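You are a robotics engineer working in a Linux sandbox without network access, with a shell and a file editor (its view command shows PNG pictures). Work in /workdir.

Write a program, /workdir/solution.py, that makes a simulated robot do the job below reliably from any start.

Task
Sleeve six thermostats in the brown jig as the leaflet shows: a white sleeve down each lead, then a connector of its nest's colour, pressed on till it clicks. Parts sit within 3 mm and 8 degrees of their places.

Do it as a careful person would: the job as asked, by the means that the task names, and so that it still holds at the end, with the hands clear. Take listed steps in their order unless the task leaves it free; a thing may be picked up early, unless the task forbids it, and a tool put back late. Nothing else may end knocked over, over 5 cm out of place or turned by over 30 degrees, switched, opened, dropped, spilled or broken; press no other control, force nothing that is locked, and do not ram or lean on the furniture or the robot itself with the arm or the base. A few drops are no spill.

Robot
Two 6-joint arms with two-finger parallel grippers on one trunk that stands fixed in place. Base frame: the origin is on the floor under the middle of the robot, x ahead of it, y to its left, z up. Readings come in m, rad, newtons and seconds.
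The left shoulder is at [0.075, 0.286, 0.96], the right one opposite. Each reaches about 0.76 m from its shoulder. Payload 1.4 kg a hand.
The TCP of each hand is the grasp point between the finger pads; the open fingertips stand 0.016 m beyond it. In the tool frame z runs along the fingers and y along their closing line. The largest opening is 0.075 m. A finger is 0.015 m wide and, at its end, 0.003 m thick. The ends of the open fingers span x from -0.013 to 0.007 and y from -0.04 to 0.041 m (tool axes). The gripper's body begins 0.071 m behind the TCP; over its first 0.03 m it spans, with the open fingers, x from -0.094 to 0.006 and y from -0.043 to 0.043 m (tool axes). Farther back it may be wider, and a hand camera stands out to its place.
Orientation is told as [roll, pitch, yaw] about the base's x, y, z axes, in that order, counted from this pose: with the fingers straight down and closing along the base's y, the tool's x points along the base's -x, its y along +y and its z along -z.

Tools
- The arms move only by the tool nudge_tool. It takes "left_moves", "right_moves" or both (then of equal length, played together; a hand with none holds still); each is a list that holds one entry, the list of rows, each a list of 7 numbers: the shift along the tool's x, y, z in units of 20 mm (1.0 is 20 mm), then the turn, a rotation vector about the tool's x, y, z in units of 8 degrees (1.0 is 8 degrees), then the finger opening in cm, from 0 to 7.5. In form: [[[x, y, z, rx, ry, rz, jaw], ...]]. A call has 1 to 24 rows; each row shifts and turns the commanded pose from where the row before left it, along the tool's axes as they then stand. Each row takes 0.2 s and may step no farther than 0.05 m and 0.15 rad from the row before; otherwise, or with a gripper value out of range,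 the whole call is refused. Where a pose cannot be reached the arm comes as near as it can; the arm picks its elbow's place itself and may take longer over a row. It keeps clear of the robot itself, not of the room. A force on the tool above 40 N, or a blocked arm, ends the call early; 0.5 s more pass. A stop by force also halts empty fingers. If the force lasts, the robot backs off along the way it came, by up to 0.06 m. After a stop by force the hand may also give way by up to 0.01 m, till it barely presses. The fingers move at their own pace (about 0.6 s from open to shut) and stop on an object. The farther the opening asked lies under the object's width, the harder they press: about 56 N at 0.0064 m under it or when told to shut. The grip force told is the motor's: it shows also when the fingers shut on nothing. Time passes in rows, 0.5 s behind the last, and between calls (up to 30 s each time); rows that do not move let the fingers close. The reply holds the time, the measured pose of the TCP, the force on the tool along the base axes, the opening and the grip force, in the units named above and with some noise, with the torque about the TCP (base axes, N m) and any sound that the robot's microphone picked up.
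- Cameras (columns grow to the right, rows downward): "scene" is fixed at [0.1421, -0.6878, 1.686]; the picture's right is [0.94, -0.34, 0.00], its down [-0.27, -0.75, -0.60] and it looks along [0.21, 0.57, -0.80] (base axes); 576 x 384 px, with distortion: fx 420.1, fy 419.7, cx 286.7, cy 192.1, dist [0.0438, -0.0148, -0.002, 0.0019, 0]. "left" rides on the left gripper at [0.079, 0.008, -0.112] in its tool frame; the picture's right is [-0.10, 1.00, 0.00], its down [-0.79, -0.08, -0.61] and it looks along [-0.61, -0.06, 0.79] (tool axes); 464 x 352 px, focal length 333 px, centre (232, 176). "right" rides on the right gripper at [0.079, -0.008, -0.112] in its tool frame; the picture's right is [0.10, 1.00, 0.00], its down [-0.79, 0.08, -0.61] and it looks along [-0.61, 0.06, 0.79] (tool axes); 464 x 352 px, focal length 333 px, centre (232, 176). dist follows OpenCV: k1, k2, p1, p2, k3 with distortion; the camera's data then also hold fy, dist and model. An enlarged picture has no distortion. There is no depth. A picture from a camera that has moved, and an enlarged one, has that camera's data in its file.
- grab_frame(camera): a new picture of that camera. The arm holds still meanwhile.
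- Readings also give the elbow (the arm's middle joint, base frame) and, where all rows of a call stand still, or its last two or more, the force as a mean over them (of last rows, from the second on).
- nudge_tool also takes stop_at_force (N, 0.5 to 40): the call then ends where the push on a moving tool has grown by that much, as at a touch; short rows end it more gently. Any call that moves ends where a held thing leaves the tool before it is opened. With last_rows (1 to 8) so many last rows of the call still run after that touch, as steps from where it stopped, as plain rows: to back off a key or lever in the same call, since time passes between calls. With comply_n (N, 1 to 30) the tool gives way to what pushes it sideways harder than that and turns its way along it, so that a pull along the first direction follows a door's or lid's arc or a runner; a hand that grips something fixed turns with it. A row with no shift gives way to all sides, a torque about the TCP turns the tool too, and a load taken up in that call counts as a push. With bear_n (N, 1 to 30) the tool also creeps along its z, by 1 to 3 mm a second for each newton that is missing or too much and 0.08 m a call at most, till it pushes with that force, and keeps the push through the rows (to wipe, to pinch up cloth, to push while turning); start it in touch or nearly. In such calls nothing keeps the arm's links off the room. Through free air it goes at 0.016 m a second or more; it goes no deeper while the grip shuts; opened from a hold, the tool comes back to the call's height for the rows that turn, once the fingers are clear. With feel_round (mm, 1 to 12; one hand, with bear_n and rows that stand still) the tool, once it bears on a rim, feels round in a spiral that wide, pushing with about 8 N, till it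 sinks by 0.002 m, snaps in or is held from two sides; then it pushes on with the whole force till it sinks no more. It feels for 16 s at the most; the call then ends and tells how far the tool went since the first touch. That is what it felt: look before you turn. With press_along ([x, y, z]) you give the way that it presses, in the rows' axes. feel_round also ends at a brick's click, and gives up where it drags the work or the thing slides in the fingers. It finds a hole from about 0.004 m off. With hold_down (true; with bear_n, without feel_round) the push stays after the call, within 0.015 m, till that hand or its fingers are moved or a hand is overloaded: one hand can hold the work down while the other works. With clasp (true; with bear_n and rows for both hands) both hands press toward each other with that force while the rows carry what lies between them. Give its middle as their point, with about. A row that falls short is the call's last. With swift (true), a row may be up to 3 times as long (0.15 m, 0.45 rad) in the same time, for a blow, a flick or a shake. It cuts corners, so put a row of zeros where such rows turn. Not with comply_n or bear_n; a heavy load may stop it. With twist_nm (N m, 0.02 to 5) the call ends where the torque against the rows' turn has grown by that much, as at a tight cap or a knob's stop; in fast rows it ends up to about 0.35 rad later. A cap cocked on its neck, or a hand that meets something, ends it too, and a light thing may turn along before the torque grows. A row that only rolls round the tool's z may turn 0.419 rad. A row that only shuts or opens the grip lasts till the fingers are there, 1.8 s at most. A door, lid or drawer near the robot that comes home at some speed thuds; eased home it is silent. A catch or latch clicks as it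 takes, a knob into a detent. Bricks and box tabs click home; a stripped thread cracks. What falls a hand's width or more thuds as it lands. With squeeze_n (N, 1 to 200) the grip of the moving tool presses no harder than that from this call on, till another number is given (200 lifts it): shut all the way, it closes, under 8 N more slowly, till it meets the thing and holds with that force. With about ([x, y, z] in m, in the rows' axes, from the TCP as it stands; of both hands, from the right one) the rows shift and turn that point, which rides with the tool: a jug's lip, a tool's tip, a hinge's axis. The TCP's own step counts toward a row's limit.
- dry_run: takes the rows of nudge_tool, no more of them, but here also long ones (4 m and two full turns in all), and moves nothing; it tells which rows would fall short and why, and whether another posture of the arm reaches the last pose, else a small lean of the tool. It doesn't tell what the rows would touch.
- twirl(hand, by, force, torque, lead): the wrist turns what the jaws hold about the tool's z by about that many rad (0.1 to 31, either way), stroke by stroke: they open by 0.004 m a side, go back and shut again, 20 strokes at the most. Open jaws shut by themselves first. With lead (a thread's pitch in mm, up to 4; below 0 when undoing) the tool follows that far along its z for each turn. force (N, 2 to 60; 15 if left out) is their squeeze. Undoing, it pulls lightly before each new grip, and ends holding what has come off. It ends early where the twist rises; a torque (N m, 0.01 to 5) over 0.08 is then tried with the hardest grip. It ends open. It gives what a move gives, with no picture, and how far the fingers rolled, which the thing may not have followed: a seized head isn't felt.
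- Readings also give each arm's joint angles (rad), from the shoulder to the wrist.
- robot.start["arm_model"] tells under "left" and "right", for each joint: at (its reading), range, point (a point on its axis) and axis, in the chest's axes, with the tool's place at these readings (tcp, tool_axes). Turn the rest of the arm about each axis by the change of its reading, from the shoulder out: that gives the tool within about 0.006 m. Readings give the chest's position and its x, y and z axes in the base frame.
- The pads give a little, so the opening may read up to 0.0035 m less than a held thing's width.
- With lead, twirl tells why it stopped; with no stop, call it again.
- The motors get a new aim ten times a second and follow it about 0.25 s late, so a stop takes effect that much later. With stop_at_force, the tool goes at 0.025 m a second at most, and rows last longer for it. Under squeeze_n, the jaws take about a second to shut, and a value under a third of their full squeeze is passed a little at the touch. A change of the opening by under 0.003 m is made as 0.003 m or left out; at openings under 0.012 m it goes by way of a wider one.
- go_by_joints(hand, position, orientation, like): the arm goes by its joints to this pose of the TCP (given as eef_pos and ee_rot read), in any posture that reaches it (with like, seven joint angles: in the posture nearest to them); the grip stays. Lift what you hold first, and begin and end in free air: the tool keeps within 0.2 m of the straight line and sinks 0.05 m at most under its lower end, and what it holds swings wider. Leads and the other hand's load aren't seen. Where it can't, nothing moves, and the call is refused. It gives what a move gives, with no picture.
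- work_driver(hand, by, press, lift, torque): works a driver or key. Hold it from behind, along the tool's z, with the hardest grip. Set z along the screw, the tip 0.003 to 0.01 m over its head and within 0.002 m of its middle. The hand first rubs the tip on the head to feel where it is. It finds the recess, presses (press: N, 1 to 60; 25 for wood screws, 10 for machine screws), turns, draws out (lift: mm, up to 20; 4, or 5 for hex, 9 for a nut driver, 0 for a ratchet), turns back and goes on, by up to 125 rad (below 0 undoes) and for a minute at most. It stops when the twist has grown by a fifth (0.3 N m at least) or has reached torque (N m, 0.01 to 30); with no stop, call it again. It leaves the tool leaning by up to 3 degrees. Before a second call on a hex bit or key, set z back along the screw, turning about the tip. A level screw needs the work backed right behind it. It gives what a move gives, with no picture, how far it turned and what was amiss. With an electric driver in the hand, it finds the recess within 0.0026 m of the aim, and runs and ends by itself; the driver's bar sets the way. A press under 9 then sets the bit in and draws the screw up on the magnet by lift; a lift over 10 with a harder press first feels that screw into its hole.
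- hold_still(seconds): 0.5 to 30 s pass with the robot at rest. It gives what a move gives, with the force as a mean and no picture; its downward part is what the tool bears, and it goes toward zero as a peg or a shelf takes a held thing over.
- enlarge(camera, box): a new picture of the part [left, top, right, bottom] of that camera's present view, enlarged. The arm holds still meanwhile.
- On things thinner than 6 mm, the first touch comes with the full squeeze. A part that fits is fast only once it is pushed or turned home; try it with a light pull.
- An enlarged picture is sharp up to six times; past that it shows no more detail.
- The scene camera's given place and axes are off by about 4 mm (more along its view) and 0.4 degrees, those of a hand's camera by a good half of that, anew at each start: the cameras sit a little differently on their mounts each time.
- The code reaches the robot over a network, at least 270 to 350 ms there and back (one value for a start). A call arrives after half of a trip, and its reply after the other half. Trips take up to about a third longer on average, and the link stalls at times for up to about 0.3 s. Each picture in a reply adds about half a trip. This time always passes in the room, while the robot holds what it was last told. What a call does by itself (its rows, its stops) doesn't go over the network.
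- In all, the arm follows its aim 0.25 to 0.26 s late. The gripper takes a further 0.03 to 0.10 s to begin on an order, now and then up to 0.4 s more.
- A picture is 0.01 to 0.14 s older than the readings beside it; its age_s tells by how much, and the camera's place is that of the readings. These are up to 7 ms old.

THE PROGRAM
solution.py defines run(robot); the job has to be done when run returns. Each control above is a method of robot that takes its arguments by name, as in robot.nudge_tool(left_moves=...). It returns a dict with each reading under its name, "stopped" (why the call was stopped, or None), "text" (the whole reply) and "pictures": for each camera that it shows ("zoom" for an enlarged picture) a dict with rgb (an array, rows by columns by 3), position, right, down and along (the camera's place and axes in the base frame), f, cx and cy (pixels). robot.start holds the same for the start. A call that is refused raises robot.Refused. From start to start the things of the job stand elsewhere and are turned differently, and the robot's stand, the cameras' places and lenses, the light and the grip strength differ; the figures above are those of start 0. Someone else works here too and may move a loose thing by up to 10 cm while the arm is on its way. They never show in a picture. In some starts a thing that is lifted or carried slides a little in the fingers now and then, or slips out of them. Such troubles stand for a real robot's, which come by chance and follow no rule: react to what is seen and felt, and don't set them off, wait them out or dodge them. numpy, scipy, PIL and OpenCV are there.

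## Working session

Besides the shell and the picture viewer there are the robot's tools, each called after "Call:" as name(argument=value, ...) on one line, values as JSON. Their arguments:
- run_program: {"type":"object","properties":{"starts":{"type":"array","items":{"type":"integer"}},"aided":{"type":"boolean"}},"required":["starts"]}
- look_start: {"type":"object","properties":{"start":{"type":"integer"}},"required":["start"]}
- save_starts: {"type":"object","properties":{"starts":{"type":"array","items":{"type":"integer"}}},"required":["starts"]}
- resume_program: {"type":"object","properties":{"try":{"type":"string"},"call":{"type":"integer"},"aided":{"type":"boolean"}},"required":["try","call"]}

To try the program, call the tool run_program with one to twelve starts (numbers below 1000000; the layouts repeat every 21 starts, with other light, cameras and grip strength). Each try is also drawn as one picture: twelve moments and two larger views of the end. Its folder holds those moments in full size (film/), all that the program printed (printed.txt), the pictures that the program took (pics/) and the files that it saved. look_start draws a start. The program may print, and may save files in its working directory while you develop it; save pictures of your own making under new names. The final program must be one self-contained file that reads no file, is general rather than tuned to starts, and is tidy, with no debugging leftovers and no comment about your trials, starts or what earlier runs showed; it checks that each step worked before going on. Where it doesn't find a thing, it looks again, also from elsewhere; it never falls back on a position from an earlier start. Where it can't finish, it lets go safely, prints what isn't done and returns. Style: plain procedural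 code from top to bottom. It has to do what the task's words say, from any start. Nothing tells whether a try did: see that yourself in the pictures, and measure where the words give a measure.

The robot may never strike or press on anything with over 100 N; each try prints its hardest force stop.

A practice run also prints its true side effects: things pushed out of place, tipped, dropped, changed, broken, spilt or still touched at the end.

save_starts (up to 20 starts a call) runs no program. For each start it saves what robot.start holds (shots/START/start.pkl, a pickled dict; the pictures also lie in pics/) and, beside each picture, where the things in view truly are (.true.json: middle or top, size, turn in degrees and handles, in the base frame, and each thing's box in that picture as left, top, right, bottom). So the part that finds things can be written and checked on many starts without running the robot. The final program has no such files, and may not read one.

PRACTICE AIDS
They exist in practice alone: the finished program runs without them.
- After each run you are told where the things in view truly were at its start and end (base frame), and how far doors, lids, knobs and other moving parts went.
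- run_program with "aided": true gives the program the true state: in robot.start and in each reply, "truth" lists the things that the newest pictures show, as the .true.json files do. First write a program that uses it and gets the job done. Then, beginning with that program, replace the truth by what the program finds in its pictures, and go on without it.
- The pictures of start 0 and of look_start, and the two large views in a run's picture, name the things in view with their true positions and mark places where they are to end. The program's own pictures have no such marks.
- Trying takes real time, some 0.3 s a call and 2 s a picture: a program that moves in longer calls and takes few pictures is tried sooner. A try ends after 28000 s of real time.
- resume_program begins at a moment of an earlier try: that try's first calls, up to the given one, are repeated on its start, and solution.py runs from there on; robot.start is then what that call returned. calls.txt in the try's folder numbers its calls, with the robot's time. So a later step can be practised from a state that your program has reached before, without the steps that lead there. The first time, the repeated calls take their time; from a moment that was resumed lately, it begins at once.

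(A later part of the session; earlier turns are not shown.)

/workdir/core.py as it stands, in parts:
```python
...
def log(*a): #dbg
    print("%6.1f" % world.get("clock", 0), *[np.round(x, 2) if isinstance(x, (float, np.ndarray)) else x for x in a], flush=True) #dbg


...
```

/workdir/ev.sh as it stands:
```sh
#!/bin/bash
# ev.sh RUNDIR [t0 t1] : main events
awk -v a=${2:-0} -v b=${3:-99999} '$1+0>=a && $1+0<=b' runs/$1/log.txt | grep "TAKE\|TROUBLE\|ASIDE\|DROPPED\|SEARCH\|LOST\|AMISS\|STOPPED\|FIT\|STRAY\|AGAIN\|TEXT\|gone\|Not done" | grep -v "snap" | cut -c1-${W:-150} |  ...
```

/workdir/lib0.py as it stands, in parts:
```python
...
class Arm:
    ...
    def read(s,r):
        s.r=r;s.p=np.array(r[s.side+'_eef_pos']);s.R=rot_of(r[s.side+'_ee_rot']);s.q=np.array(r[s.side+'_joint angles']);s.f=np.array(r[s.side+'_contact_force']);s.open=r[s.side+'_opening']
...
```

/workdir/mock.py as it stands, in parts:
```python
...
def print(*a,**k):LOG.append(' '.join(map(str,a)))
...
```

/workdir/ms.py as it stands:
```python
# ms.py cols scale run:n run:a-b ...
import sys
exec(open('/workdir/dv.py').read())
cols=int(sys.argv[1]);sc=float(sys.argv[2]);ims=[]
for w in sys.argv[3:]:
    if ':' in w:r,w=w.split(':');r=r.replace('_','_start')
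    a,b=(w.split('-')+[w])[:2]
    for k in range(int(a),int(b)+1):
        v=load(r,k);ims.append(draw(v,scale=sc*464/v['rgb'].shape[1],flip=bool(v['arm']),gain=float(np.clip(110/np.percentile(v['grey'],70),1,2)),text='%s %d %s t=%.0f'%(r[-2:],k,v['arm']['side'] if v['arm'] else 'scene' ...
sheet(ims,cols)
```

```bash
cd /workdir && N=90 ./ev.sh 040_start2022
```

```text
  73.3 SEARCH connector
 143.1 TAKE connector red right cost 0.61 pitch 15.0 grip [13.27 -0.   18.86] 20.0
 169.9 ASIDE connector [ 269.   -321.39  747.5 ]
 199.2 gone connector blue [ 241.32 -588.29  764.5 ]
 199.2 TROUBLE: a connector is no longer where it was
 211.3 TAKE connector red right cost 1.29 pitch -30.0 grip [12.86 -0.    5.5 ] 20.0
 244.8 ASIDE connector [ 251.62 -240.01  747.5 ]
 276.1 TAKE thermostat yellow right cost 0.08 pitch 25.0 grip [ 0.  0. 35.] 22.4
 293.9 FIT thermostat 0 0.0 25.08
 303.2    TEXT nudge_tool ['stopped in row 9 (right hand): the held thing left the tool; the commanded pose is now the measured one']
 305.7 STOPPED right stopped in row 9 (right hand): the held thing left the tool; the commanded pose is now the measured one [ 1.5 -0.1  0.9]
 305.7 TROUBLE in fit: a part slipped out of the right hand
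 305.7 TROUBLE: a part slipped out of the right hand
 305.7 LOST over its nest thermostat [ 420.71 -322.25  769.15]
 317.0 TAKE thermostat yellow right cost 0.16 pitch 25.0 grip [ 0.  0. 35.] 22.4
 339.5 FIT thermostat 1 0.02 24.93
 399.9 TAKE thermostat yellow right cost 0.67 pitch 40.0 grip [ 0.  0. 35.] 22.4
 421.3 TROUBLE: the fingers did not close on the thermostat
 435.0 TAKE thermostat yellow right cost 1.28 pitch -5.0 grip [ 0.  0. 35.] 22.4
 454.1 FIT thermostat 5 0.61 -5.24
 528.7 TAKE thermostat yellow right cost 2.57 pitch 55.0 grip [ 0.  0. 75.] 22.4
 549.0 TROUBLE: the fingers did not close on the thermostat
 575.3 TAKE thermostat yellow right cost 0.08 pitch 25.0 grip [ 0.  0. 35.] 22.4
 602.5 FIT thermostat 2 0.0 24.93
 610.6    TEXT nudge_tool ['stopped in row 8 (right hand): the held thing left the tool; the commanded pose is now the measured one']
 612.9 STOPPED right stopped in row 8 (right hand): the held thing left the tool; the commanded pose is now the measured one [-0.9  0.3  1.7]
 612.9 TROUBLE in fit: a part slipped out of the right hand
 612.9 TROUBLE: a part slipped out of the right hand
 612.9 LOST over its nest thermostat [ 354.63 -390.78  772.3 ]
 629.8 TAKE thermostat yellow right cost 0.89 pitch 47.5 grip [ 0.  0. 35.] 22.4
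 653.3 TROUBLE: the fingers did not close on the thermostat
 665.2 TAKE thermostat yellow right cost 2.79 pitch 70.0 grip [ 0.  0. 86.] 22.4
 680.7 TROUBLE: the right arm did not get to its goal
 693.5 TAKE thermostat yellow right cost 1.07 pitch 47.5 grip [ 0.  0. 35.] 22.4
 704.6 TROUBLE: the thermostat is not between the fingers
 718.8 gone thermostat yellow [ 653.93 -366.45  747.  ]
 718.8 TAKE thermostat yellow right cost 2.6 pitch 70.0 grip [ 0.  0. 75.] 22.4
 728.9 TROUBLE: the thermostat is not between the fingers
 738.8 TAKE thermostat yellow right cost 0.67 pitch 40.0 grip [ 0.  0. 35.] 22.4
 760.4 TROUBLE: the fingers did not close on the thermostat
 769.9 TAKE thermostat yellow right cost 0.89 pitch 47.5 grip [ 0.  0. 35.] 22.4
 791.6 TROUBLE: the fingers did not close on the thermostat
 800.9 TAKE thermostat yellow right cost 1.0 pitch 47.5 grip [ 0.  0. 35.] 22.4
 824.0 ASIDE thermostat [ 583.67 -309.01  740.  ]
 852.5 TAKE thermostat yellow right cost 1.78 pitch 32.5 grip [ 0.  0. 35.] 22.4
 876.2 FIT thermostat 4 2.09 32.39
 943.1 TAKE thermostat yellow right cost 4.19 pitch 55.0 grip [ 0.  0. 35.] 22.4
 963.9 TROUBLE: the fingers did not close on the thermostat
 975.2 TAKE thermostat yellow right cost 4.79 pitch 62.5 grip [ 0.  0. 60.] 22.4
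 986.2 TROUBLE: the thermostat is not between the fingers
 999.6 TAKE thermostat yellow right cost 5.18 pitch 70.0 grip [ 0.  0. 75.] 22.4
1015.4 TROUBLE: the thermostat is not between the fingers
1026.6 TAKE thermostat yellow right cost 6.82 pitch 55.0 grip [ 0.  0. 35.] 22.4
1042.7 TROUBLE: the fingers did not close on the thermostat
1042.7 SEARCH thermostat
1135.7 STRAY [ 187.64 -620.01  765.    244.47 -683.05  745.  ] None
1171.0 SEARCH thermostat
1229.2 STRAY [ 348.08 -406.91  759.    373.83 -382.6   759.  ] None
1294.9 STRAY [ 157.73 -652.87  765.    319.09 -660.88  745.  ] None
1304.2 STRAY [ 157.73 -650.24  765.    242.63 -737.1   745.  ] None
1312.5 SEARCH thermostat
1439.3 TAKE sleeve None right cost 0.56 pitch 25.0 grip [ 0.  0. 38.] 25.0
1456.2 FIT sleeve 5 0.55 25.23
1518.3 TAKE sleeve None right cost 0.56 pitch 25.0 grip [ 0.  0. 38.] 25.0
1546.8 FIT sleeve 1 0.57 25.1
1608.0 TAKE sleeve None right cost 0.56 pitch 25.0 grip [ 0.  0. 38.] 25.0
1629.9 FIT sleeve 0 0.49 25.21
1694.8 TAKE sleeve None right cost 0.56 pitch 25.0 grip [ 0.  0. 38.] 25.0
1713.4 TROUBLE: the fingers did not close on the sleeve
1717.5 TAKE sleeve None right cost 0.56 pitch 25.0 grip [ 0.  0. 38.] 25.0
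1744.9 FIT sleeve 2 0.53 25.12
1804.2 TAKE sleeve None right cost 0.81 pitch 25.0 grip [ 0.  0. 38.] 25.0
1830.4 FIT sleeve 4 0.54 25.01
1888.1 TAKE connector blue right cost 1.4 pitch -7.5 grip [12.65  0.   17.2 ] 20.0
1911.3 FIT connector 1 0.8 82.2
1990.1 TAKE connector red right cost 0.0 pitch -15.0 grip [-13.01  -0.    18.86] 20.0
2001.4 TROUBLE: the connector is not between the fingers
2028.0 TAKE connector yellow right cost 4.19 pitch 30.0 grip [13.36  8.5  13.  ] 37.0
2056.2 ASIDE connector [ 397.06 -490.57  747.5 ]
2083.9 gone connector red [ 265.21 -311.8   744.5 ]
2083.9 TAKE connector red right cost 0.0 pitch -15.0 grip [-13.01  -0.    18.86] 20.0
2111.8 FIT connector 0 0.0 75.24
2172.3 TAKE connector red right cost 0.3 pitch -30.0 grip [-12.86  -0.    22.  ] 20.0
2205.5 FIT connector 4 0.0 60.07
2277.1 TAKE connector yellow right cost 0.79 pitch 7.5 grip [12.78 -0.   13.8 ] 20.0
2309.0 ASIDE connector [ 319.52 -567.63  747.5 ]
2341.4 TAKE connector yellow right cost 0.3 pitch -30.0 grip [12.86 -0.   22.  ] 20.0
2368.9 FIT connector 2 0.0 60.2
2459.7 TAKE connector yellow right cost 0.64 pitch -22.5 grip [-13.08   0.    20.47] 20.0
2491.9 FIT connector 5 0.55 67.67
```

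```bash
cd /workdir && awk '$1+0>=2224 && $1+0<=2357' runs/040_start2023/log.txt | grep -v "   lead\| end \|sleeved\|  over " | cut -c1-200 | head -70
```

```text
2224.7   held 343 [-1.07 -1.11 -0.43] 0.98
2224.7 FIT connector 3 0.0 74.46
2239.8   foot [-0.02  3.25 12.46] [-0.14 -0.32]
2246.0   foot [ 1.07 -0.09  4.56] [-0.24 -0.17]
2253.3    lower [-0.38 -0.05  3.4 ] 1.25 [-0.8  1.4  1. ]
2254.5    lower [-0.05 -0.55  3.03] 2.35 [0.2 0.3 1.5]
2255.7    lower [-0.28  0.    1.34] 2.15 [ 2.2 -1.8  1.4]
2257.0    lower [-0.54  0.04 -1.32] 1.05 [-1.3  3.1  1.5]
2258.3    lower [-0.04  0.05 -2.9 ] 0.95 [-2.9  4.4  2.3]
2259.5    lower [ 0.25 -0.72 -3.13] 2.15 [-3.1  6.3  1.7]
2260.7    lower [ 0.16 -0.71 -3.16] 3.55 [0.5 0.1 2. ]
2261.9    lower [ 0.3  -1.32 -3.42] 4.75 [0.  0.  2.8]
2261.9   foot [-0.15 -1.68 -2.17] [-0.6   0.34]
2261.9 on lead? [-0.15 -1.68 -2.17]
2265.7   press 350 7.0 [-0.32 -2.31 -4.96] [-0.33  1.05  0.  ] 0.78 [-2.5  4.2  5.9] 26.78
2269.1   press 351 11.0 [ 2.88 -4.55 -6.23] [-0.15  0.47  0.  ] 0.78 [-3.2  3.  12.1] 51.53
2278.4   unloaded early 3.66
2298.2   verify connector 353 [-0.33  0.51  6.58] 0.0 0.93 False
2303.2   verify connector 355 [-0.34  0.07  7.41] 0.0 0.93 False
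2309.5   verify connector 357 [-0.05 -0.25  5.99] 0.0 0.97 False
2309.5 AMISS connector 3 [np.False_, np.False_, np.False_]
2309.5 PRESS AGAIN 3 right
2317.9   either [359] connector [0.96 0.9 ] [1.05 0.96]
2317.9   line up 359 [0.03 1.28 0.19] 0.96
2323.6 shut connector 7.9
2325.2   press 359 7.0 [-0.7   0.8  -5.82] [0. 0. 0.] 0 [0.7 0.1 4.2] 7.71
2326.9   press 359 11.0 [ 0.35 -0.15 -5.82] [0. 0. 0.] 0 [-1.2  0.7  7.7] 14.78
2328.7   press 359 15.0 [ 0.92  0.48 -5.82] [0. 0. 0.] 0 [-2.4 -0.1 11.8] 21.69
2330.6   press 359 19.0 [-0.18 -0.23 -5.82] [0. 0. 0.] 0 [ 1.2  1.4 15.1] 27.24
2330.6    TEXT nudge_tool ['heard: snap']
2332.2   press 359 23.0 [-1.7   0.57 -5.82] [0. 0. 0.] 0 [ 0.2  0.1 13.7] 31.66
2333.8   press 359 27.0 [-1.48  0.23 -5.82] [0. 0. 0.] 0 [-0.2 -0.2 19.8] 35.9
2347.4   verify connector 361 [0. 0. 0.] 0.0 0.0 True
2352.2   verify connector 363 [0. 0. 0.] 0.0 0.0 True
2356.6   verify connector 365 [0. 0. 0.] 0.0 0.0 True
2356.6 AMISS connector 3 [None, None, None]
2356.6 SEARCH connector
```

```bash
cd /workdir && awk '($1+0>=395 && $1+0<=455) || ($1+0>=520 && $1+0<=550)|| ($1+0>=620 && $1+0<=824)|| ($1+0>=935 && $1+0<=1043)' runs/040_start2022/log.txt | grep -v "   lead\| end \|sleeved\|  over \|either" | cut -c1-200 | head -90
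```

```text
 395.7 examined thermostat yellow [ 651.64 -350.62  747.  ] 50.62 1.0 0.9
 399.9 examined thermostat yellow [ 651.5  -350.42  747.  ] 50.67 1.0 0.9
 399.9 TAKE thermostat yellow right cost 0.67 pitch 40.0 grip [ 0.  0. 35.] 22.4
 408.7   line up 82 [0.2  4.21 0.91] 0.8
 413.9   line up 83 [ 0.53 -0.6   1.09] 0.79
 420.1 shut thermostat 0.0
 421.3 TROUBLE: the fingers did not close on the thermostat
 435.0 examined thermostat yellow [ 271.76 -152.8   747.  ] 94.2 1.0 0.92
 435.0 TAKE thermostat yellow right cost 1.28 pitch -5.0 grip [ 0.  0. 35.] 22.4
 445.5   line up 86 [-1.31  1.96  0.87] 0.89
 451.7 shut thermostat 1.1
 454.1   held 87 [-0.14 -0.45 -0.22] 0.9
 454.1 FIT thermostat 5 0.61 -5.24
 522.8 examined thermostat yellow [ 714.18 -357.39  747.  ] -71.53 1.0 0.9
 528.7 examined thermostat yellow [ 713.77 -351.83  747.  ] -72.04 1.0 0.92
 528.7 TAKE thermostat yellow right cost 2.57 pitch 55.0 grip [ 0.  0. 75.] 22.4
 538.5   line up 100 [-0.54 -3.88  0.  ] 0.86
 542.6   line up 101 [0.24 1.83 0.  ] 0.87
 547.8 shut thermostat 0.4
 549.0 TROUBLE: the fingers did not close on the thermostat
 625.1 examined thermostat yellow [ 652.1  -339.73  747.  ] 51.18 1.0 0.89
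 629.8 examined thermostat yellow [ 652.07 -347.37  747.  ] 50.71 1.0 0.91
 629.8 TAKE thermostat yellow right cost 0.89 pitch 47.5 grip [ 0.  0. 35.] 22.4
 641.1   line up 115 [-2.5  -5.02  3.13] 0.79
 646.0   line up 116 [0.44 0.07 0.93] 0.79
 652.1 shut thermostat 0.0
 653.3 TROUBLE: the fingers did not close on the thermostat
 658.6 examined thermostat yellow [ 715.23 -347.63  747.  ] -74.35 1.0 0.9
 665.2 examined thermostat yellow [ 715.56 -363.83  747.  ] -73.47 1.0 0.87
 665.2 TAKE thermostat yellow right cost 2.79 pitch 70.0 grip [ 0.  0. 86.] 22.4
 680.7 off goal right [-4.33  1.28 -9.84] [0.02 1.71 0.17]
 680.7 TROUBLE: the right arm did not get to its goal
 687.7 examined thermostat yellow [ 652.57 -350.04  747.  ] 52.31 1.0 0.9
 693.5 examined thermostat yellow [ 653.93 -366.45  747.  ] 50.81 1.0 0.8
 693.5 TAKE thermostat yellow right cost 1.07 pitch 47.5 grip [ 0.  0. 35.] 22.4
 704.6   line up 126 [ 0.12 -0.19  0.  ] 0.19
 704.6 TROUBLE: the thermostat is not between the fingers
 712.9 examined thermostat yellow [ 713.81 -352.62  747.  ] -75.47 1.0 0.87
 718.8 gone thermostat yellow [ 653.93 -366.45  747.  ]
 718.8 examined thermostat yellow [ 714.27 -347.89  747.  ] -74.63 1.0 0.91
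 718.8 TAKE thermostat yellow right cost 2.6 pitch 70.0 grip [ 0.  0. 75.] 22.4
 728.9   line up 131 [-4.07 -5.28  0.  ] 0.23
 728.9 TROUBLE: the thermostat is not between the fingers
 734.2 examined thermostat yellow [ 652.41 -349.09  747.  ] 51.95 1.0 0.9
 738.8 examined thermostat yellow [ 652.65 -349.57  747.  ] 52.05 1.0 0.9
 738.8 TAKE thermostat yellow right cost 0.67 pitch 40.0 grip [ 0.  0. 35.] 22.4
 747.9   line up 136 [0.25 4.37 1.05] 0.8
 752.9   line up 137 [ 0.21 -0.97  0.37] 0.8
 759.2 shut thermostat 0.4
 760.4 TROUBLE: the fingers did not close on the thermostat
 764.7 examined thermostat yellow [ 653.27 -339.8   747.  ] 52.47 1.0 0.88
 769.9 examined thermostat yellow [ 652.36 -345.89  747.  ] 51.98 1.0 0.91
 769.9 TAKE thermostat yellow right cost 0.89 pitch 47.5 grip [ 0.  0. 35.] 22.4
 779.6   line up 142 [-2.54 -4.9   2.95] 0.79
 784.5   line up 143 [0.34 0.03 0.78] 0.79
 790.4 shut thermostat 0.0
 791.6 TROUBLE: the fingers did not close on the thermostat
 795.9 examined thermostat yellow [ 651.64 -355.42  747.  ] 50.68 1.0 0.87
 800.9 examined thermostat yellow [ 652.28 -350.11  747.  ] 51.52 1.0 0.9
 800.9 TAKE thermostat yellow right cost 1.0 pitch 47.5 grip [ 0.  0. 35.] 22.4
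 810.8   line up 148 [-3.21  6.68  3.04] 0.82
 815.5   line up 149 [ 0.87 -1.08  0.38] 0.83
 821.6 shut thermostat 0.8
 824.0   held 150 [ 0.29 -0.36  0.15] 0.81
 824.0 ASIDE thermostat [ 583.67 -309.01  740.  ]
 937.2 examined thermostat yellow [ 715.13 -359.96  747.  ] -73.71 1.0 0.87
 943.1 examined thermostat yellow [ 716.13 -353.02  747.  ] -74.31 1.0 0.88
 943.1 TAKE thermostat yellow right cost 4.19 pitch 55.0 grip [ 0.  0. 35.] 22.4
 952.1   line up 168 [ 0.79 -0.09  3.86] 0.7
 956.8   line up 169 [0.33 0.54 1.77] 0.68
 962.7 shut thermostat 0.0
 963.9 TROUBLE: the fingers did not close on the thermostat
 968.5 examined thermostat yellow [ 715.66 -348.7   747.  ] -74.81 1.0 0.9
 975.2 examined thermostat yellow [ 714.71 -359.86  747.  ] -74.55 1.0 0.87
 975.2 TAKE thermostat yellow right cost 4.79 pitch 62.5 grip [ 0.  0. 60.] 22.4
 986.2   line up 174 [ 1.9 -4.5  0. ] 0.31
 986.2 TROUBLE: the thermostat is not between the fingers
 993.9 examined thermostat yellow [ 713.5  -353.57  747.  ] -75.44 1.0 0.9
 999.6 examined thermostat yellow [ 715.79 -348.98  747.  ] -74.66 1.0 0.9
 999.6 TAKE thermostat yellow right cost 5.18 pitch 70.0 grip [ 0.  0. 75.] 22.4
1015.4   line up 179 [-3.69 -4.88  0.  ] 0.23
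1015.4 TROUBLE: the thermostat is not between the fingers
1020.6 examined thermostat yellow [ 716.91 -359.93  747.  ] -73.12 1.0 0.86
1026.6 examined thermostat yellow [ 716.17 -352.88  747.  ] -74.24 1.0 0.89
1026.6 TAKE thermostat yellow right cost 6.82 pitch 55.0 grip [ 0.  0. 35.] 22.4
1035.2   line up 184 [0.98 0.42 4.23] 0.71
1041.0 shut thermostat 0.0
1042.7 TROUBLE: the fingers did not close on the thermostat
1042.7 SEARCH thermostat
```

```bash
cd /workdir && python3 ms.py 4 0.9 040_2022:80-83 040_2022:98-101 040_2022:166-169
```

```text
(no output)
```

View /workdir/pics/a.png

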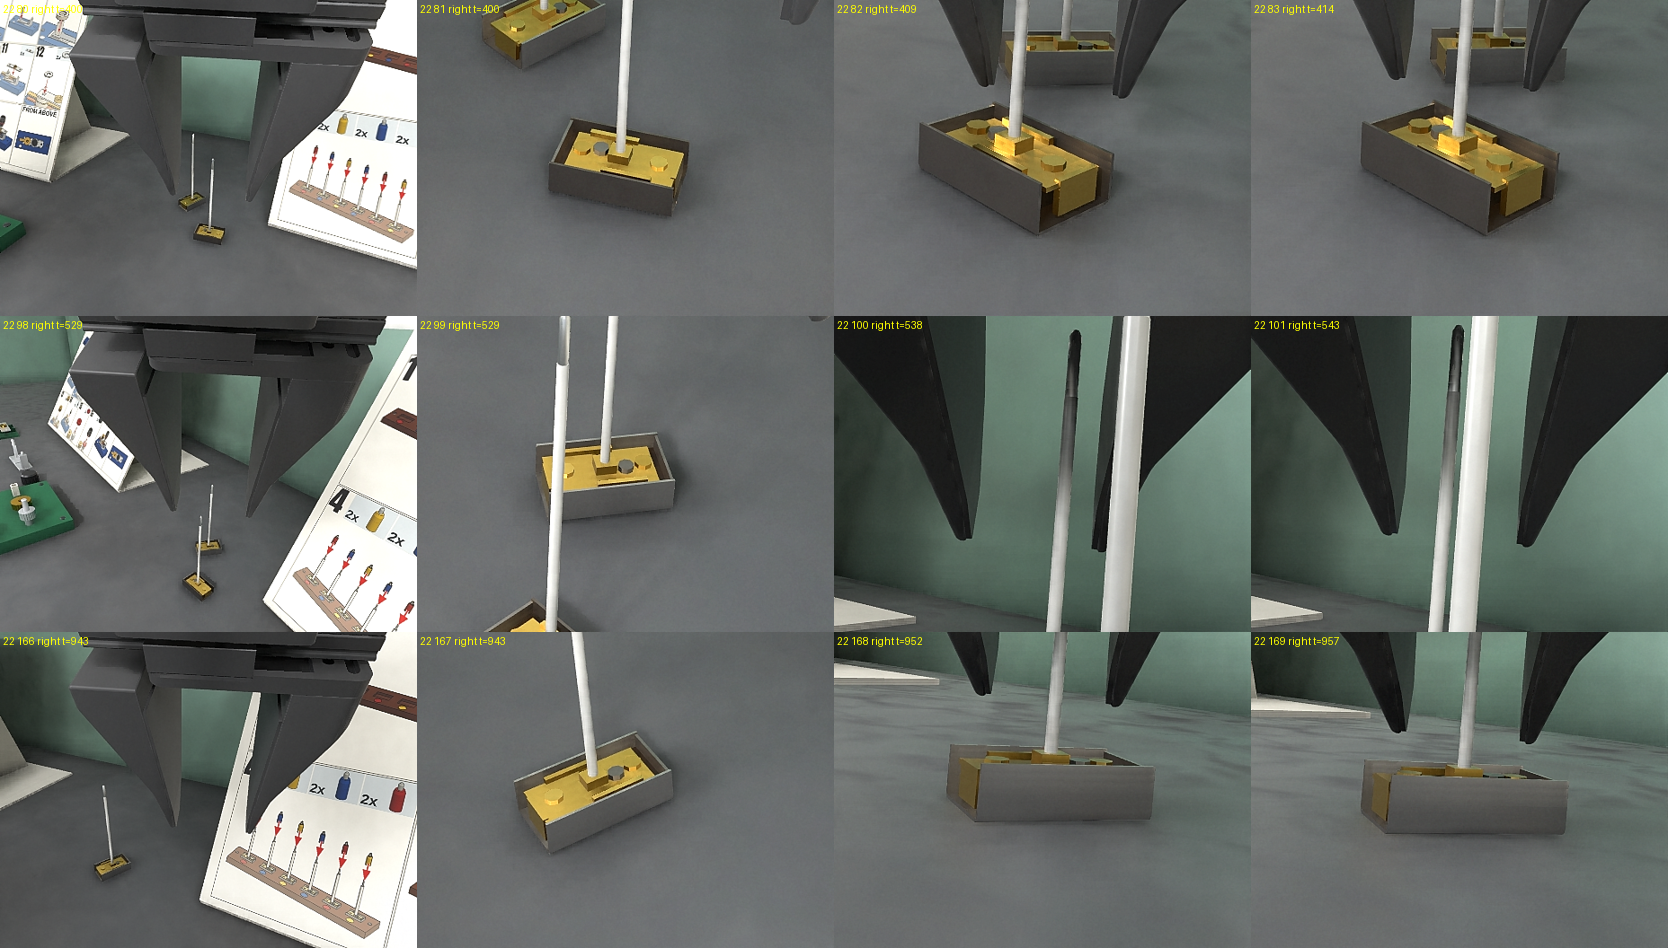

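```bash
cd /workdir && cat src/60_parts.py
```

```text
# ---------------------------------------------------------------- the parts in pictures

def block(x, y, z):
    return np.array([(a, b, c) for a in x for b in y for c in z]) * MM


def spindle(profile, x=0, y=0):
    """Points round a turned shape, given as pairs of height and radius in mm."""
    return np.vstack([edge_ring((x, y, z), radius, 16)[:, 0] for z, radius in profile]) * MM


# A thermostat's frame lies amid its foot, x toward the grey screw. A connector's or a sleeve's lies in its lower
# end, z along it. Shapes are convex solids in drawing order: points, whether they have the part's colour, and
# for those that can hide the rest, the side from which they do.
LEAD_TOP, LEAD_RADIUS = 94 * MM, 1.2 * MM
SLEEVE_LENGTH, SLEEVE_RADIUS = 66 * MM, 2.5 * MM
CONNECTOR_LENGTH, CONNECTOR_RADIUS = 26 * MM, 4.5 * MM
SLEEVE_FOOT, CONNECTOR_DEPTH = 9 * MM, 12 * MM
SHAPES = dict(
    thermostat=[(block((-13, 13), (-6.5, 6.5), (5.5, 7)), 1, None),
                (block((-8, 4), (6.3, 7.6), (5, 8)), 1, None),
                (block((-2, 10), (-7.6, -6.3), (5, 8)), 1, None),
                (block((-14, -13), (-4.7, 4.7), (2, 7)), 1, None),
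                (spindle([(7, 2), (8.5, 2)], 6, -1), 0, None),
                (spindle([(10, 1.2), (94, 1.2)]), 0, None),
                (block((-15, 15), (8.3, 9), (0, 9)), 0, (0, 1, 0)),
                (block((-15, 15), (-9, -8.3), (0, 9)), 0, (0, -1, 0)),
                (block((14.3, 15), (-9, 9), (0, 9)), 0, (1, 0, 0))],
    connector=[(spindle([(0, 4.5), (17, 4.5), (20, 3.5)]), 1, None),
               (spindle([(20, 2), (24.5, 2), (26, 1.1)]), 0, (0, 0, 1))])
BALL = spindle([(-1, 0), (-0.7, 0.7), (0, 1), (0.7, 0.7), (1, 0)]) / MM
WIDTHS = dict(thermostat=2 * LEAD_RADIUS, sleeve=2 * SLEEVE_RADIUS, connector=2 * CONNECTOR_RADIUS)
MIDDLES = dict(thermostat=7 * MM * UP, connector=10 * MM * UP, sleeve=33 * MM * UP)


def middle_of(part):
    return placed(part["frame"], MIDDLES[part["kind"]])


def moved_frame(frame, x, about):
    spin = turn(x[3:])
    return about + x[:3] + spin @ (frame[0] - about), spin @ frame[1]


def hull_distance(pixels, spots):
    """How far spots lie outside the convex hull of pixels."""
    hull = pixels[cv2.convexHull(pixels.astype(np.float32), returnPoints=False)[:, 0]]
    along = np.roll(hull, -1, 0) - hull
    real = norm(along) > 1e-3
    normals = unit(along[real]) @ np.array([[0.0, -1.0], [1.0, 0.0]])
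    return (spots @ normals.T - dot(hull[real], normals)).max(-1, initial=-1e3)


def paint(patch, kind, frame):
    image = np.zeros(patch["image"].shape)
    eye = local(frame, patch["pose"][0])
    for points, coloured, side in SHAPES[kind]:
        if side is None or dot(eye - points[0], np.array(side)) > 0:
            cover = np.clip(0.5 - hull_distance(project(patch, placed(frame, points)), patch["spots"]), 0, 1)
            image += cover * (coloured - image)
    return image


def colour_strength(view, colour):
    warm, cold = view["warm"], view["cold"]
    return {"red": warm + cold - 0.15, "blue": cold - warm, "yellow": -cold - 1.2 * warm}[colour]


def off_dots(view, colour):
    """Weights that leave out the fingers, and the jig's dots of this colour."""
    weights = view["free"].copy()
    for middle, name in zip(DOTS, world["colours"]):
        if name == colour:
            blank_out(weights, view, placed(world["jig"], edge_ring(middle, 8.5 * MM, 20)[:, 0]))
    return weights


def off_steps(view, point):
    """Weights that leave out the fingers, and the top of the jig or the holder if a point lies low behind it."""
    weights = view["free"].copy()
    nearer = point + np.outer((10, 20, 30), MM * unit(flat(view["pose"][0] - point)))
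    for frame, low, high in world["supports"]:
        if point[2] < frame[0][2] - 3 * MM and np.any(support_under(nearer) == frame[0][2]):
            x, y = (np.clip(local(frame, point)[i] / MM + np.array([-40, 40]), low[i] / MM - 1, high[i] / MM + 1) for i in (0, 1))
            blank_out(weights, view, placed(frame, block(x, y, (0,))))
    return weights


def unhidden(view, part):
    """The picture without what may hide a part or be taken for it: a step, the other hand, and the other parts."""
    free, eye = off_steps(view, middle_of(part)), view["pose"][0]
    for arm in arms.values():
        if arm is not view["arm"]:
            for outline in finger_outlines(arm["opening"]):
                blank_out(free, view, placed(tool_pose(arm), outline))
    for other in world["parts"]:
        if other is not part and not other.get("held"):
            for a, b, radius in rods_of(other):
                if other.get("colour") == part.get("colour") or norm(b - eye) < norm(middle_of(part) - eye):
                    blank_out(free, view, np.vstack([end + (radius + 0.7 * MM) * BALL for end in (a, b)]))
    return dict(view, free=free)


def cut_patch(view, part, margin, detail=2600):
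    """The part's surroundings in a picture, scaled down, as the share that each pixel has of the part's colour."""
    corners = project(view, placed(part["frame"], SHAPES[part["kind"]][0][0]))
    scale = pixels_per_metre(view, middle_of(part))
    shrink = max(1, int(round(scale / detail)))
    low = np.clip(corners.min(0) - margin * scale, 0, None).astype(int)
    high = np.minimum(corners.max(0) + margin * scale, view["rgb"].shape[1::-1]).astype(int)
    size = (high - low) // shrink
    if size.min() < 6:
        return None

    def shrunk(image):
        image = image[low[1]:low[1] + size[1] * shrink, low[0]:low[0] + size[0] * shrink]
        return image.reshape(size[1], shrink, size[0], shrink).mean((1, 3))

    weights = off_dots(view, part["colour"])
    if part.get("held"):
        behind = np.ones_like(weights)
        blank_out(behind, view, placed(part["frame"], 1.1 * SHAPES[part["kind"]][0][0]))
        weights = np.maximum(weights, view["free"] * (1 - behind))
    weights = shrunk(weights)
    strength = colour_strength(view, part["colour"])
    inside = shrunk(strength)[(shrunk(view[part["colour"]]) > 0.5) & (weights > 0.5)]
    if len(inside) < 8:
        return None
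    level = np.median(inside)
    return dict(pose=view["pose"], f=view["f"] / shrink, centre=(view["centre"] - low + 0.5) / shrink - 0.5,
                image=shrunk(ramp(strength, 0.25 * level, 0.6 * level)), weights=weights, level=level,
                strength=shrunk(strength), scale=scale / shrink, spots=np.moveaxis(np.indices(size[::-1])[::-1], 0, -1).astype(float))


def freedom(shifts=(), turns=()):
    return np.array([np.r_[v, 0, 0, 0] for v in shifts] + [np.r_[0, 0, 0, v] for v in turns])


ON_LEVEL = freedom(5 * MM * np.eye(3)[:2], [0.2 * UP])


def across_sight(view, part):
    """The ways in which one picture can tell that a part is off, if its height is not known better than its place."""
    side = across_view(view, middle_of(part))
    return freedom(5 * MM * np.array([side, np.cross(unit(middle_of(part) - view["pose"][0]), side)]), [0.2 * UP])


def fit_part(views, part, ways, reach=3 * MM):
    """The part's frame that best explains the pictures, and how well it does (0 to 1).

    ways holds the shifts and turns by which it may be off.
    """
    patches = [cut_patch(view, part, reach + 4 * MM) for view in views]
    if any(patch is None for patch in patches):
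        return part["frame"], 0.0
    x, about = np.zeros(len(ways)), middle_of(part)

    def painted(y):
        return [paint(patch, part["kind"], moved_frame(part["frame"], y @ ways, about)) for patch in patches]

    def misfit(y):
        return np.concatenate([(band * cv2.GaussianBlur((image - patch["image"]) * patch["weights"], (0, 0),
                                                        max(blur * patch["scale"], 0.6))).ravel()
                               for image, patch, band in zip(painted(y), patches, bands)])

    for blur in np.geomspace(reach / 1.5, 0.25 * MM, 6):
        bands = [ramp(cv2.GaussianBlur(image, (0, 0), max((blur + 0.5 * MM) * patch["scale"], 1)), 0, 0.05)
                 for image, patch in zip(painted(x), patches)]
        for _ in range(2):
            miss, slopes = jacobian(misfit, x, 2e-3)
            x -= np.linalg.solve(slopes.T @ slopes + 0.5 * np.eye(len(x)), slopes.T @ miss + 0.5 * x).clip(-1, 1)
    shares = [np.sum(np.minimum(image, patch["image"]) * patch["weights"])
              / max(np.sum(np.maximum(image, patch["image"] * band) * patch["weights"]), 0.4 * image.sum(), 1)
              for image, patch, band in zip(painted(x), patches, bands)]
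    return moved_frame(part["frame"], x @ ways, about), min(shares)


def across_view(view, point, direction=UP):
    """The direction square to both the line of sight and a rod."""
    return unit(np.cross(direction, point - view["pose"][0]))


def find_rod(view, a, b, radius, reach, slant):
    """How far a rod lies beside the line from a to b at both ends, and how clearly its two sides show (0 to 1)."""
    side, pitch = across_view(view, a, b - a), 0.05 * MM
    offsets = np.arange(-int((reach + radius + MM) / pitch), int((reach + radius + MM) / pitch) + 1) * pitch
    stations = np.linspace(0, 1, 60)
    pixels = project(view, a + stations[:, None, None] * (b - a) + offsets[:, None] * side)
    blur = max(0.1 * MM, 0.7 / pixels_per_metre(view, a)) / pitch
    strip = np.log(sample(view["rgb"], pixels) + 15)
    slope = norm(ndimage.gaussian_filter(strip, (1.2, blur, 0), order=(0, 1, 0))) * blur
    visible = ndimage.minimum_filter((sample(view["free"], pixels) > 0.99) & in_picture(view, pixels), (5, int(6 * blur)))
    edge = slope / (slope + 0.03) * visible
    half = int(round(radius / pitch))
    pair = np.sqrt(np.roll(edge, half, 1) * np.roll(edge, -half, 1))
    usable = (np.roll(visible, half, 1) & np.roll(visible, -half, 1))[:, len(offsets) // 2]
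    if usable.sum() < 8:
        return 0.0, 0.0, 0.0
    middle = stations[usable].mean()
    leans = np.arange(-int(slant / (2 * pitch)), int(slant / (2 * pitch)) + 1) * 2 * pitch
    places = np.flatnonzero(abs(offsets) <= reach)
    columns = places + np.round(np.multiply.outer(leans, stations[usable] - middle) / pitch).astype(int)[..., None]
    score = np.take_along_axis(pair[usable][None], columns.clip(0, len(offsets) - 1), 2).mean(1)
    weights = ramp(score, score.max() - 0.02, score.max())
    weights *= abs(places - places[score.max(0).argmax()]) < 0.5 * MM / pitch
    lean, place = weights.sum(1) @ leans / weights.sum(), weights.sum(0) @ offsets[places] / weights.sum()
    return place - middle * lean, place + (1 - middle) * lean, score.max()


def find_end(view, frame, radius, length, reach):
    """How far the lower end of a round part lies beside and above where it is thought to be, and how clearly it shows."""
    foot, axis = frame[0], frame[1][:, 2]
    side = across_view(view, foot, axis)
    near = np.cross(axis, side) * np.sign(np.cross(axis, side) @ (view["pose"][0] - foot))
    underside = (view["pose"][0] - foot) @ axis < -0.1 * norm(view["pose"][0] - foot)
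    angles = np.linspace(-1.3, 1.3, 16)[:, None, None] + np.array([0, 0.01])[:, None]
    arcs = [foot + radius * (np.sin(angles) * side + way * np.cos(angles) * near) for way in ((1, -1) if underside else (1,))]
    flanks = [edge_line(foot + way * radius * side, foot + way * radius * side + reaching * axis, 10)
              for reaching in (length, -4 * MM) for way in (-1, 1)]
    weights = np.r_[np.full(16 * len(arcs), 0.5 / 16 / len(arcs)), np.full(20, 0.5 / 20), np.full(20, -0.15 / 20)]
    pixels = project(view, np.vstack(arcs + flanks))
    along = unit(pixels[:, 1] - pixels[:, 0])
    steps = project(view, foot + MM * np.array([side, axis])) - project(view, foot)
    beside, above = (np.arange(-r, r + 1e-9, 0.15 * MM) for r in reach)
    shifts = grid(beside, above)[..., :2] / MM @ steps
    blur = max(0.8, 0.12 * MM * pixels_per_metre(view, foot))
    image = np.log(view["rgb"] + 15)
    slopes = [ndimage.gaussian_filter(image, (blur, blur, 0), order=order) * blur for order in ((0, 1, 0), (1, 0, 0))]
    score = 0
    for pixel, way, weight in zip(pixels[:, 0], along, weights):
        slope = norm(sample(slopes[0], pixel + shifts) * way[1] - sample(slopes[1], pixel + shifts) * way[0])
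        score = score + weight * slope / (slope + 0.04)
    i, j = np.unravel_index(score.argmax(), score.shape)
    peak = ramp(score, score.max() - 0.04, score.max()) * (norm(grid(beside - beside[i], above - above[j])) < 0.5 * MM)
    return peak.sum(1) @ beside / peak.sum(), peak.sum(0) @ above / peak.sum(), score.max()
```

```bash
cd /workdir && cat > t30.py <<'E'
import glob,re,collections
rows=[]
for r in sorted(glob.glob('runs/03[5-9]_*')+glob.glob('runs/040_*')):
    try:L=open(r+'/log.txt').read().splitlines()
    except: continue
    take=None
    for i,l in enumerate(L):
        if ' TAKE thermostat' in l: take=l
        if ' shut thermostat' in l and take:
            p=float(take.split('pitch')[1].split()[0]);g=take.split('grip')[1].split(']')[0].strip(' [').split()
            nxt=' | '.join(x[7:60] for x in L[i+1:i+2])
            rows.append((float(l.split()[-1]),p,g[-1],r[5:],nxt))
by=collections.defaultdict(list)
for o,p,g,r,n in rows: by[int(round(p/7.5))*7.5].append(o)
for p in sorted(by): print(p,sorted(collections.Counter(by[p]).items()))
for x in sorted(rows):
    if x[0]<0.8:print(x)
E
python3 t30.py
```

```text
-30.0 [(0.9, 1)]
-22.5 [(0.8, 2), (0.9, 1), (1.0, 2), (1.2, 1)]
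-15.0 [(0.8, 2), (0.9, 2)]
-7.5 [(1.0, 1), (1.1, 1)]
0.0 [(0.8, 1)]
7.5 [(0.7, 2), (0.8, 4), (1.0, 2)]
15.0 [(0.7, 2), (0.8, 7), (0.9, 2), (1.0, 5), (1.2, 1)]
22.5 [(0.0, 1), (0.6, 12), (0.7, 15), (0.8, 50), (0.9, 16), (1.0, 47), (1.1, 24), (1.2, 13), (1.3, 1)]
30.0 [(0.0, 2), (0.6, 3), (0.7, 6), (0.8, 12), (0.9, 3), (1.0, 7), (1.1, 1), (1.2, 5), (1.3, 2)]
37.5 [(0.0, 2), (0.3, 2), (0.4, 2), (0.6, 1), (0.7, 2), (0.8, 2), (0.9, 2), (1.0, 8), (1.3, 1)]
45.0 [(0.0, 3), (0.3, 2), (0.4, 1), (0.6, 1), (0.7, 6), (0.8, 7), (1.0, 1), (1.1, 1), (1.2, 3)]
52.5 [(0.0, 3), (0.4, 1)]
60.0 [(0.7, 1), (1.1, 1)]
67.5 [(0.3, 1), (0.4, 1), (0.8, 1), (1.0, 1)]
(0.0, 25.0, '32.', '038_start1014', '  held 145 [0.03 0.75 0.11] 0.9')
(0.0, 32.5, '32.', '038_start1024', '  held 134 [-0.37  0.9   1.55] 0.82')
(0.0, 32.5, '35.', '040_start2020', 'TROUBLE: the fingers did not close on the thermostat')
(0.0, 40.0, '32.', '038_start1014', '  held 83 [ 0.4  -1.61  0.86] 0.62')
(0.0, 40.0, '35.', '040_start2022', 'TROUBLE: the fingers did not close on the thermostat')
(0.0, 47.5, '35.', '040_start2022', 'TROUBLE: the fingers did not close on the thermostat')
(0.0, 47.5, '35.', '040_start2022', 'TROUBLE: the fingers did not close on the thermostat')
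(0.0, 47.5, '45.', '038_start1024', '  held 114 [-0.34  0.03  0.05] 0.78')
(0.0, 55.0, '35.', '040_start2022', 'TROUBLE: the fingers did not close on the thermostat')
(0.0, 55.0, '35.', '040_start2022', 'TROUBLE: the fingers did not close on the thermostat')
(0.0, 55.0, '45.', '038_start1014', '  held 140 [0.21 1.91 0.75] 0.58')
(0.3, 40.0, '32.', '038_start1020', '  held 114 [-0.64 -1.68  1.02] 0.76')
(0.3, 40.0, '45.', '038_start1020', '  held 140 [ 0.37 -0.61  0.77] 0.85')
(0.3, 47.5, '32.', '038_start1015', '  held 133 [ 8.02 -7.99  1.75] 0.58')
(0.3, 47.5, '47.', '040_start2032', 'TROUBLE: the fingers did not close on the thermostat')
(0.3, 70.0, '75.', '040_start2024', 'TROUBLE: the fingers did not close on the thermostat')
(0.4, 40.0, '32.', '036_start1002', '  held 108 [-0.44  1.18  0.17] 0.83')
(0.4, 40.0, '35.', '040_start2022', 'TROUBLE: the fingers did not close on the thermostat')
(0.4, 47.5, '32.', '038_start1021', '  held 132 [ 0.27 -0.86  1.53] 0.72')
(0.4, 55.0, '75.', '040_start2022', 'TROUBLE: the fingers did not close on the thermostat')
(0.4, 70.0, '75.', '038_start1016', 'ASIDE thermostat [461.98  35.55 740.  ]')
(0.6, 25.0, '32.', '035_start10', '  held 166 [-0.33  1.05  1.42] 0.56')
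(0.6, 25.0, '32.', '036_start1010', '  held 75 [ 0.68 -0.09  0.36] 0.91')
(0.6, 25.0, '32.', '037_start10', '  held 146 [ 0.2  -0.02  0.  ] 0.9')
(0.6, 25.0, '32.', '037_start10', '  held 87 [0.33 0.08 0.42] 0.9')
(0.6, 25.0, '32.', '038_start1017', '  held 76 [ 0.51 -0.6   0.69] 0.93')
(0.6, 25.0, '32.', '038_start1017', '  held 88 [ 0.18 -0.08  0.24] 0.91')
(0.6, 25.0, '32.', '038_start1021', '  held 104 [-0.4   0.22  0.32] 0.92')
(0.6, 25.0, '32.', '038_start1021', '  held 118 [-0.23 -0.19 -0.31] 0.87')
(0.6, 25.0, '32.', '038_start1024', '  held 80 [-0.37  0.2  -0.33] 0.9')
(0.6, 25.0, '35.', '040_start2032', '  held 126 [-0.25  0.72  0.75] 0.89')
(0.6, 25.0, '35.', '040_start2032', '  held 140 [ 0.11 -0.7   0.2 ] 0.9')
(0.6, 25.0, '45.', '035_start10', '  held 133 [ 0.32 -0.46  0.57] 0.9')
(0.6, 32.5, '32.', '038_start1017', '  held 98 [ 0.09 -0.73 -0.01] 0.91')
(0.6, 32.5, '32.', '038_start1021', '  held 80 [0.4  0.81 0.92] 0.9')
(0.6, 32.5, '45.', '038_start1021', '  held 138 [-0.47  0.11  0.21] 0.9')
(0.6, 40.0, '32.', '036_start1001', '  held 102 [0.09 0.26 0.41] 0.85')
(0.6, 47.5, '45.', '037_start10', '  held 109 [ 0.7  -0.57  0.5 ] 0.86')
(0.7, 10.0, '32.', '036_start1002', '  held 84 [-1.62 -1.24 -0.14] 0.95')
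(0.7, 10.0, '32.', '038_start1020', '  held 86 [-0.02  0.11 -0.06] 0.95')
(0.7, 17.5, '32.', '037_start17', '  held 101 [ 0.34  0.8  -0.47] 0.86')
(0.7, 17.5, '32.', '038_start1018', '  held 59 [ 0.96 -0.43 -0.21] 0.93')
(0.7, 25.0, '32.', '036_start1004', '  held 141 [0.45 0.88 0.65] 0.9')
(0.7, 25.0, '32.', '036_start1006', '  held 97 [ 0.98 -0.15  0.29] 0.92')
(0.7, 25.0, '32.', '036_start1008', '  held 46 [-0.71  1.13  1.34] 0.91')
(0.7, 25.0, '32.', '036_start1008', '  held 94 [-0.96  0.7  -0.77] 0.88')
(0.7, 25.0, '32.', '037_start17', '  held 50 [-0.04  1.1   0.5 ] 0.93')
(0.7, 25.0, '32.', '037_start17', '  held 77 [-0.02  0.64 -0.24] 0.86')
(0.7, 25.0, '32.', '037_start17', '  held 89 [-0.07  0.34  0.22] 0.89')
(0.7, 25.0, '32.', '038_start1013', '  held 146 [-0.59  0.6   0.7 ] 0.91')
(0.7, 25.0, '32.', '038_start1020', '  held 118 [ 0.49 -0.27  0.6 ] 0.9')
(0.7, 25.0, '32.', '038_start1020', '  held 126 [0.16 0.06 0.13] 0.92')
(0.7, 25.0, '35.', '040_start2020', '  held 41 [-0.04  0.39  0.49] 0.91')
(0.7, 25.0, '35.', '040_start2020', '  held 53 [ 0.43 -0.51  0.3 ] 0.91')
(0.7, 25.0, '35.', '040_start2020', '  held 71 [ 0.23 -0.86  0.76] 0.87')
(0.7, 25.0, '35.', '040_start2024', '  held 111 [-0.15  0.76  0.49] 0.93')
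(0.7, 25.0, '45.', '038_start1018', '  held 110 [-0.08  0.07 -0.08] 0.88')
(0.7, 30.0, '61.5', '037_start17', 'ASIDE thermostat [394.82  21.04 740.  ]')
(0.7, 32.5, '32.', '036_start1006', '  held 111 [0.4  0.22 0.6 ] 0.89')
(0.7, 32.5, '32.', '036_start1006', '  held 133 [-0.19  0.38  0.67] 0.85')
(0.7, 32.5, '32.', '037_start17', '  held 62 [ 0.15 -0.37  0.32] 0.85')
(0.7, 32.5, '32.', '038_start1020', '  held 82 [ 0.5  -0.64  0.95] 0.91')
(0.7, 32.5, '35.', '040_start2028', '  held 119 [-0.08  0.43 -0.04] 0.9')
(0.7, 40.0, '32.', '036_start1006', '  held 127 [-0.06 -1.03  0.02] 0.88')
(0.7, 40.0, '32.', '037_start14', '  held 171 [-0.22 -0.77 -0.47] 0.78')
(0.7, 47.5, '32.', '038_start1013', '  held 139 [0.87 0.06 2.7 ] 0.82')
(0.7, 47.5, '45.', '035_start14', '  held 140 [ 0.35 -0.04  0.92] 0.81')
(0.7, 47.5, '45.', '035_start14', '  held 153 [-0.34  0.03 -0.28] 0.81')
(0.7, 47.5, '45.', '035_start14', '  held 224 [-0.54 -0.49  1.45] 0.82')
(0.7, 47.5, '45.', '037_start14', '  held 127 [-0.43 -0.75  1.38] 0.81')
(0.7, 47.5, '45.', '037_start17', '  held 134 [0.26 0.4  0.86] 0.83')
(0.7, 62.5, '75.', '040_start2024', 'ASIDE thermostat [ 606.13 -225.52  740.  ]')
```

```bash
cd /workdir && cp solution.py solution_dev040.py && cat > solution.py <<'E'
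import numpy as np
def run(robot):
    rng=np.random.default_rng(0);prev=np.zeros(3)
    def go(d,jaw,n=1):
        return robot.nudge_tool(right_moves=[[[*map(float,d/20),0,0,0,jaw]]+[[0,0,0,0,0,0,jaw]]*(n-1)])
    out={}
    for k in range(90):
        target=[.42,.38,.33][k%3]
        d=rng.normal(size=3)*[1,0.3,1]*(k>5)
        go(d-prev,0.9);prev=d
        r=go(np.zeros(3),target)
        out.setdefault(target,[]).append('%.1f/%.0f%s'%(r['right_opening']*1000,r['right_gripper_force'],'!'+r['stopped'][70:90] if r['stopped'] else ''))
    for t in out:print(t,' '.join(out[t]))
E
```

```text
(no output)
```

Call:
resume_program(try="040_start2027", call=449, aided=true)

```text
start 2027: the program ran to its end; ended at 1153 s after 180 calls; force stops 0; side effects: sl sleeve1 is still touched; picture: runs/041_start2027/film.png
truly, at the start (base frame, m): stiff-lead thermostat middle [0.397, -0.465, 0.787], turned 124.0 degrees; short sleeve middle [0.229, -0.53, 0.777], turned -135.0 degrees; stiff-lead thermostat middle [0.497, -0.154, 0.787], turned -165.0 degrees; short sleeve middle [0.199, -0.56, 0.777], turned -135.0 degrees; stiff-lead thermostat middle [0.417, -0.057, 0.787], turned 78.0 degrees; short sleeve middle [0.17, -0.59, 0.777], turned -135.0 degrees; stiff-lead thermostat middle [0.368, -0.085, 0.787], turned -158.0 degrees; short sleeve middle [0.26, -0.561, 0.777], turned -135.0 degrees; stiff-lead thermostat middle [0.307, -0.177, 0.787], turned 161.0 degrees; short sleeve middle [0.231, -0.591, 0.777], turned -135.0 degrees; stiff-lead thermostat middle [0.41, -0.147, 0.787], turned -100.0 degrees; short sleeve middle [0.201, -0.621, 0.777], turned -135.0 degrees; red connector middle [0.356, -0.574, 0.745], turned 93.0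 degrees; blue connector middle [0.359, -0.226, 0.745], turned 129.0 degrees; yellow connector middle [0.226, -0.351, 0.745], turned 57.0 degrees; blue connector middle [0.382, -0.515, 0.745], turned -89.0 degrees
truly, at the end (base frame, m): stiff-lead thermostat middle [0.258, -0.428, 0.796], turned -137.0 degrees; stiff-lead thermostat middle [0.326, -0.36, 0.796], turned -136.0 degrees; short sleeve middle [0.199, -0.561, 0.778], turned 57.0 degrees; stiff-lead thermostat middle [0.292, -0.394, 0.796], turned -135.0 degrees; short sleeve middle [0.17, -0.59, 0.777], turned -135.0 degrees; stiff-lead thermostat middle [0.36, -0.326, 0.796], turned -136.0 degrees; short sleeve middle [0.26, -0.562, 0.777], turned -119.0 degrees; stiff-lead thermostat middle [0.428, -0.258, 0.796], turned -136.0 degrees; short sleeve middle [0.231, -0.591, 0.777], turned -135.0 degrees; stiff-lead thermostat middle [0.394, -0.292, 0.796], turned -135.0 degrees; short sleeve middle [0.201, -0.621, 0.777], turned -135.0 degrees; red connector middle [0.356, -0.574, 0.745], turned 93.0 degrees; blue connector middle [0.359, -0.226, 0.745], turned 129.0 degrees; yellow connector middle [0.226, -0.351, 0.745], turned 57.0 degrees; blue connector middle [0.382, -0.515, 0.745], turned -89.0 degrees; red connector middle [0.029, -0.528, 0.745], turned 100.0 degrees
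0.42 4.6/1 4.3/16!nded pose is now the 4.3/50 5.1/4 4.9/6 4.6/6 4.3/2 4.3/5 4.6/0 5.1/0 4.3/5 4.3/5 4.3/5 4.3/3 4.3/5 4.3/4 4.9/0 4.3/3 4.3/2 4.3/3 4.3/5 4.6/0 4.6/0 4.9/0 4.9/0 4.3/6 5.1/0 5.1/0 4.9/0 4.6/1
0.38 4.3/5 4.3/50 4.3/50 4.9/9 4.1/50 4.1/6 4.3/6 4.3/6 4.9/0 4.3/2 4.3/4 4.3/6 4.3/6 4.3/5 4.3/5 4.3/4 4.3/4 4.3/4 4.3/4 4.3/4 4.3/4 4.3/3 4.3/6 4.3/6 4.3/4 4.3/5 4.3/2 4.1/50 4.3/4 4.3/3!nded pose is now the
0.33 3.5/50 4.6/8 4.6/10 4.6/8 4.6/11 3.5/50 4.3/6 4.3/5 4.3/5 4.3/5 4.3/8 4.3/6 4.3/5 4.3/5 4.3/5 4.3/5 3.5/50 3.5/49 4.3/7 3.5/50 4.3/5 3.5/50 4.3/10 4.3/9 3.5/50 3.5/50 4.3/6 4.3/6 3.5/50 4.3/8
```

```bash
cd /workdir && cat > solution.py <<'E'
import numpy as np,collections
def run(robot):
    rng=np.random.default_rng(1);prev=np.zeros(3)
    def go(d,jaw,n=1):
        return robot.nudge_tool(right_moves=[[[*map(float,d/20),0,0,0,jaw]]+[[0,0,0,0,0,0,jaw]]*(n-1)])
    out={};empty=0
    for k in range(1500):
        target=[.38,.33,0][k%3]
        d=np.clip(rng.normal(size=3),-2,2)*[1.5,0.8,1]
        r0=go(d-prev,0.9 if target else 2.0);prev=d
        r=go(np.zeros(3),target)
        o=r['right_opening']*1000
        out.setdefault(target,collections.Counter())['%.1f%s'%(o,'F' if r['right_gripper_force']>30 else '')]+=1
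        for q in (r0,r):
            if q['stopped'] and 'left the tool' not in q['stopped']:print(k,target,q is r,'%.1f'%o,d.round(1),q['stopped'][30:90])
        if target==0:
            empty=empty+1 if o<1 else 0
            if empty>2:print('gone at',k);break
    for t in out:print(t,sorted(out[t].items()))
E
```

```text
(no output)
```

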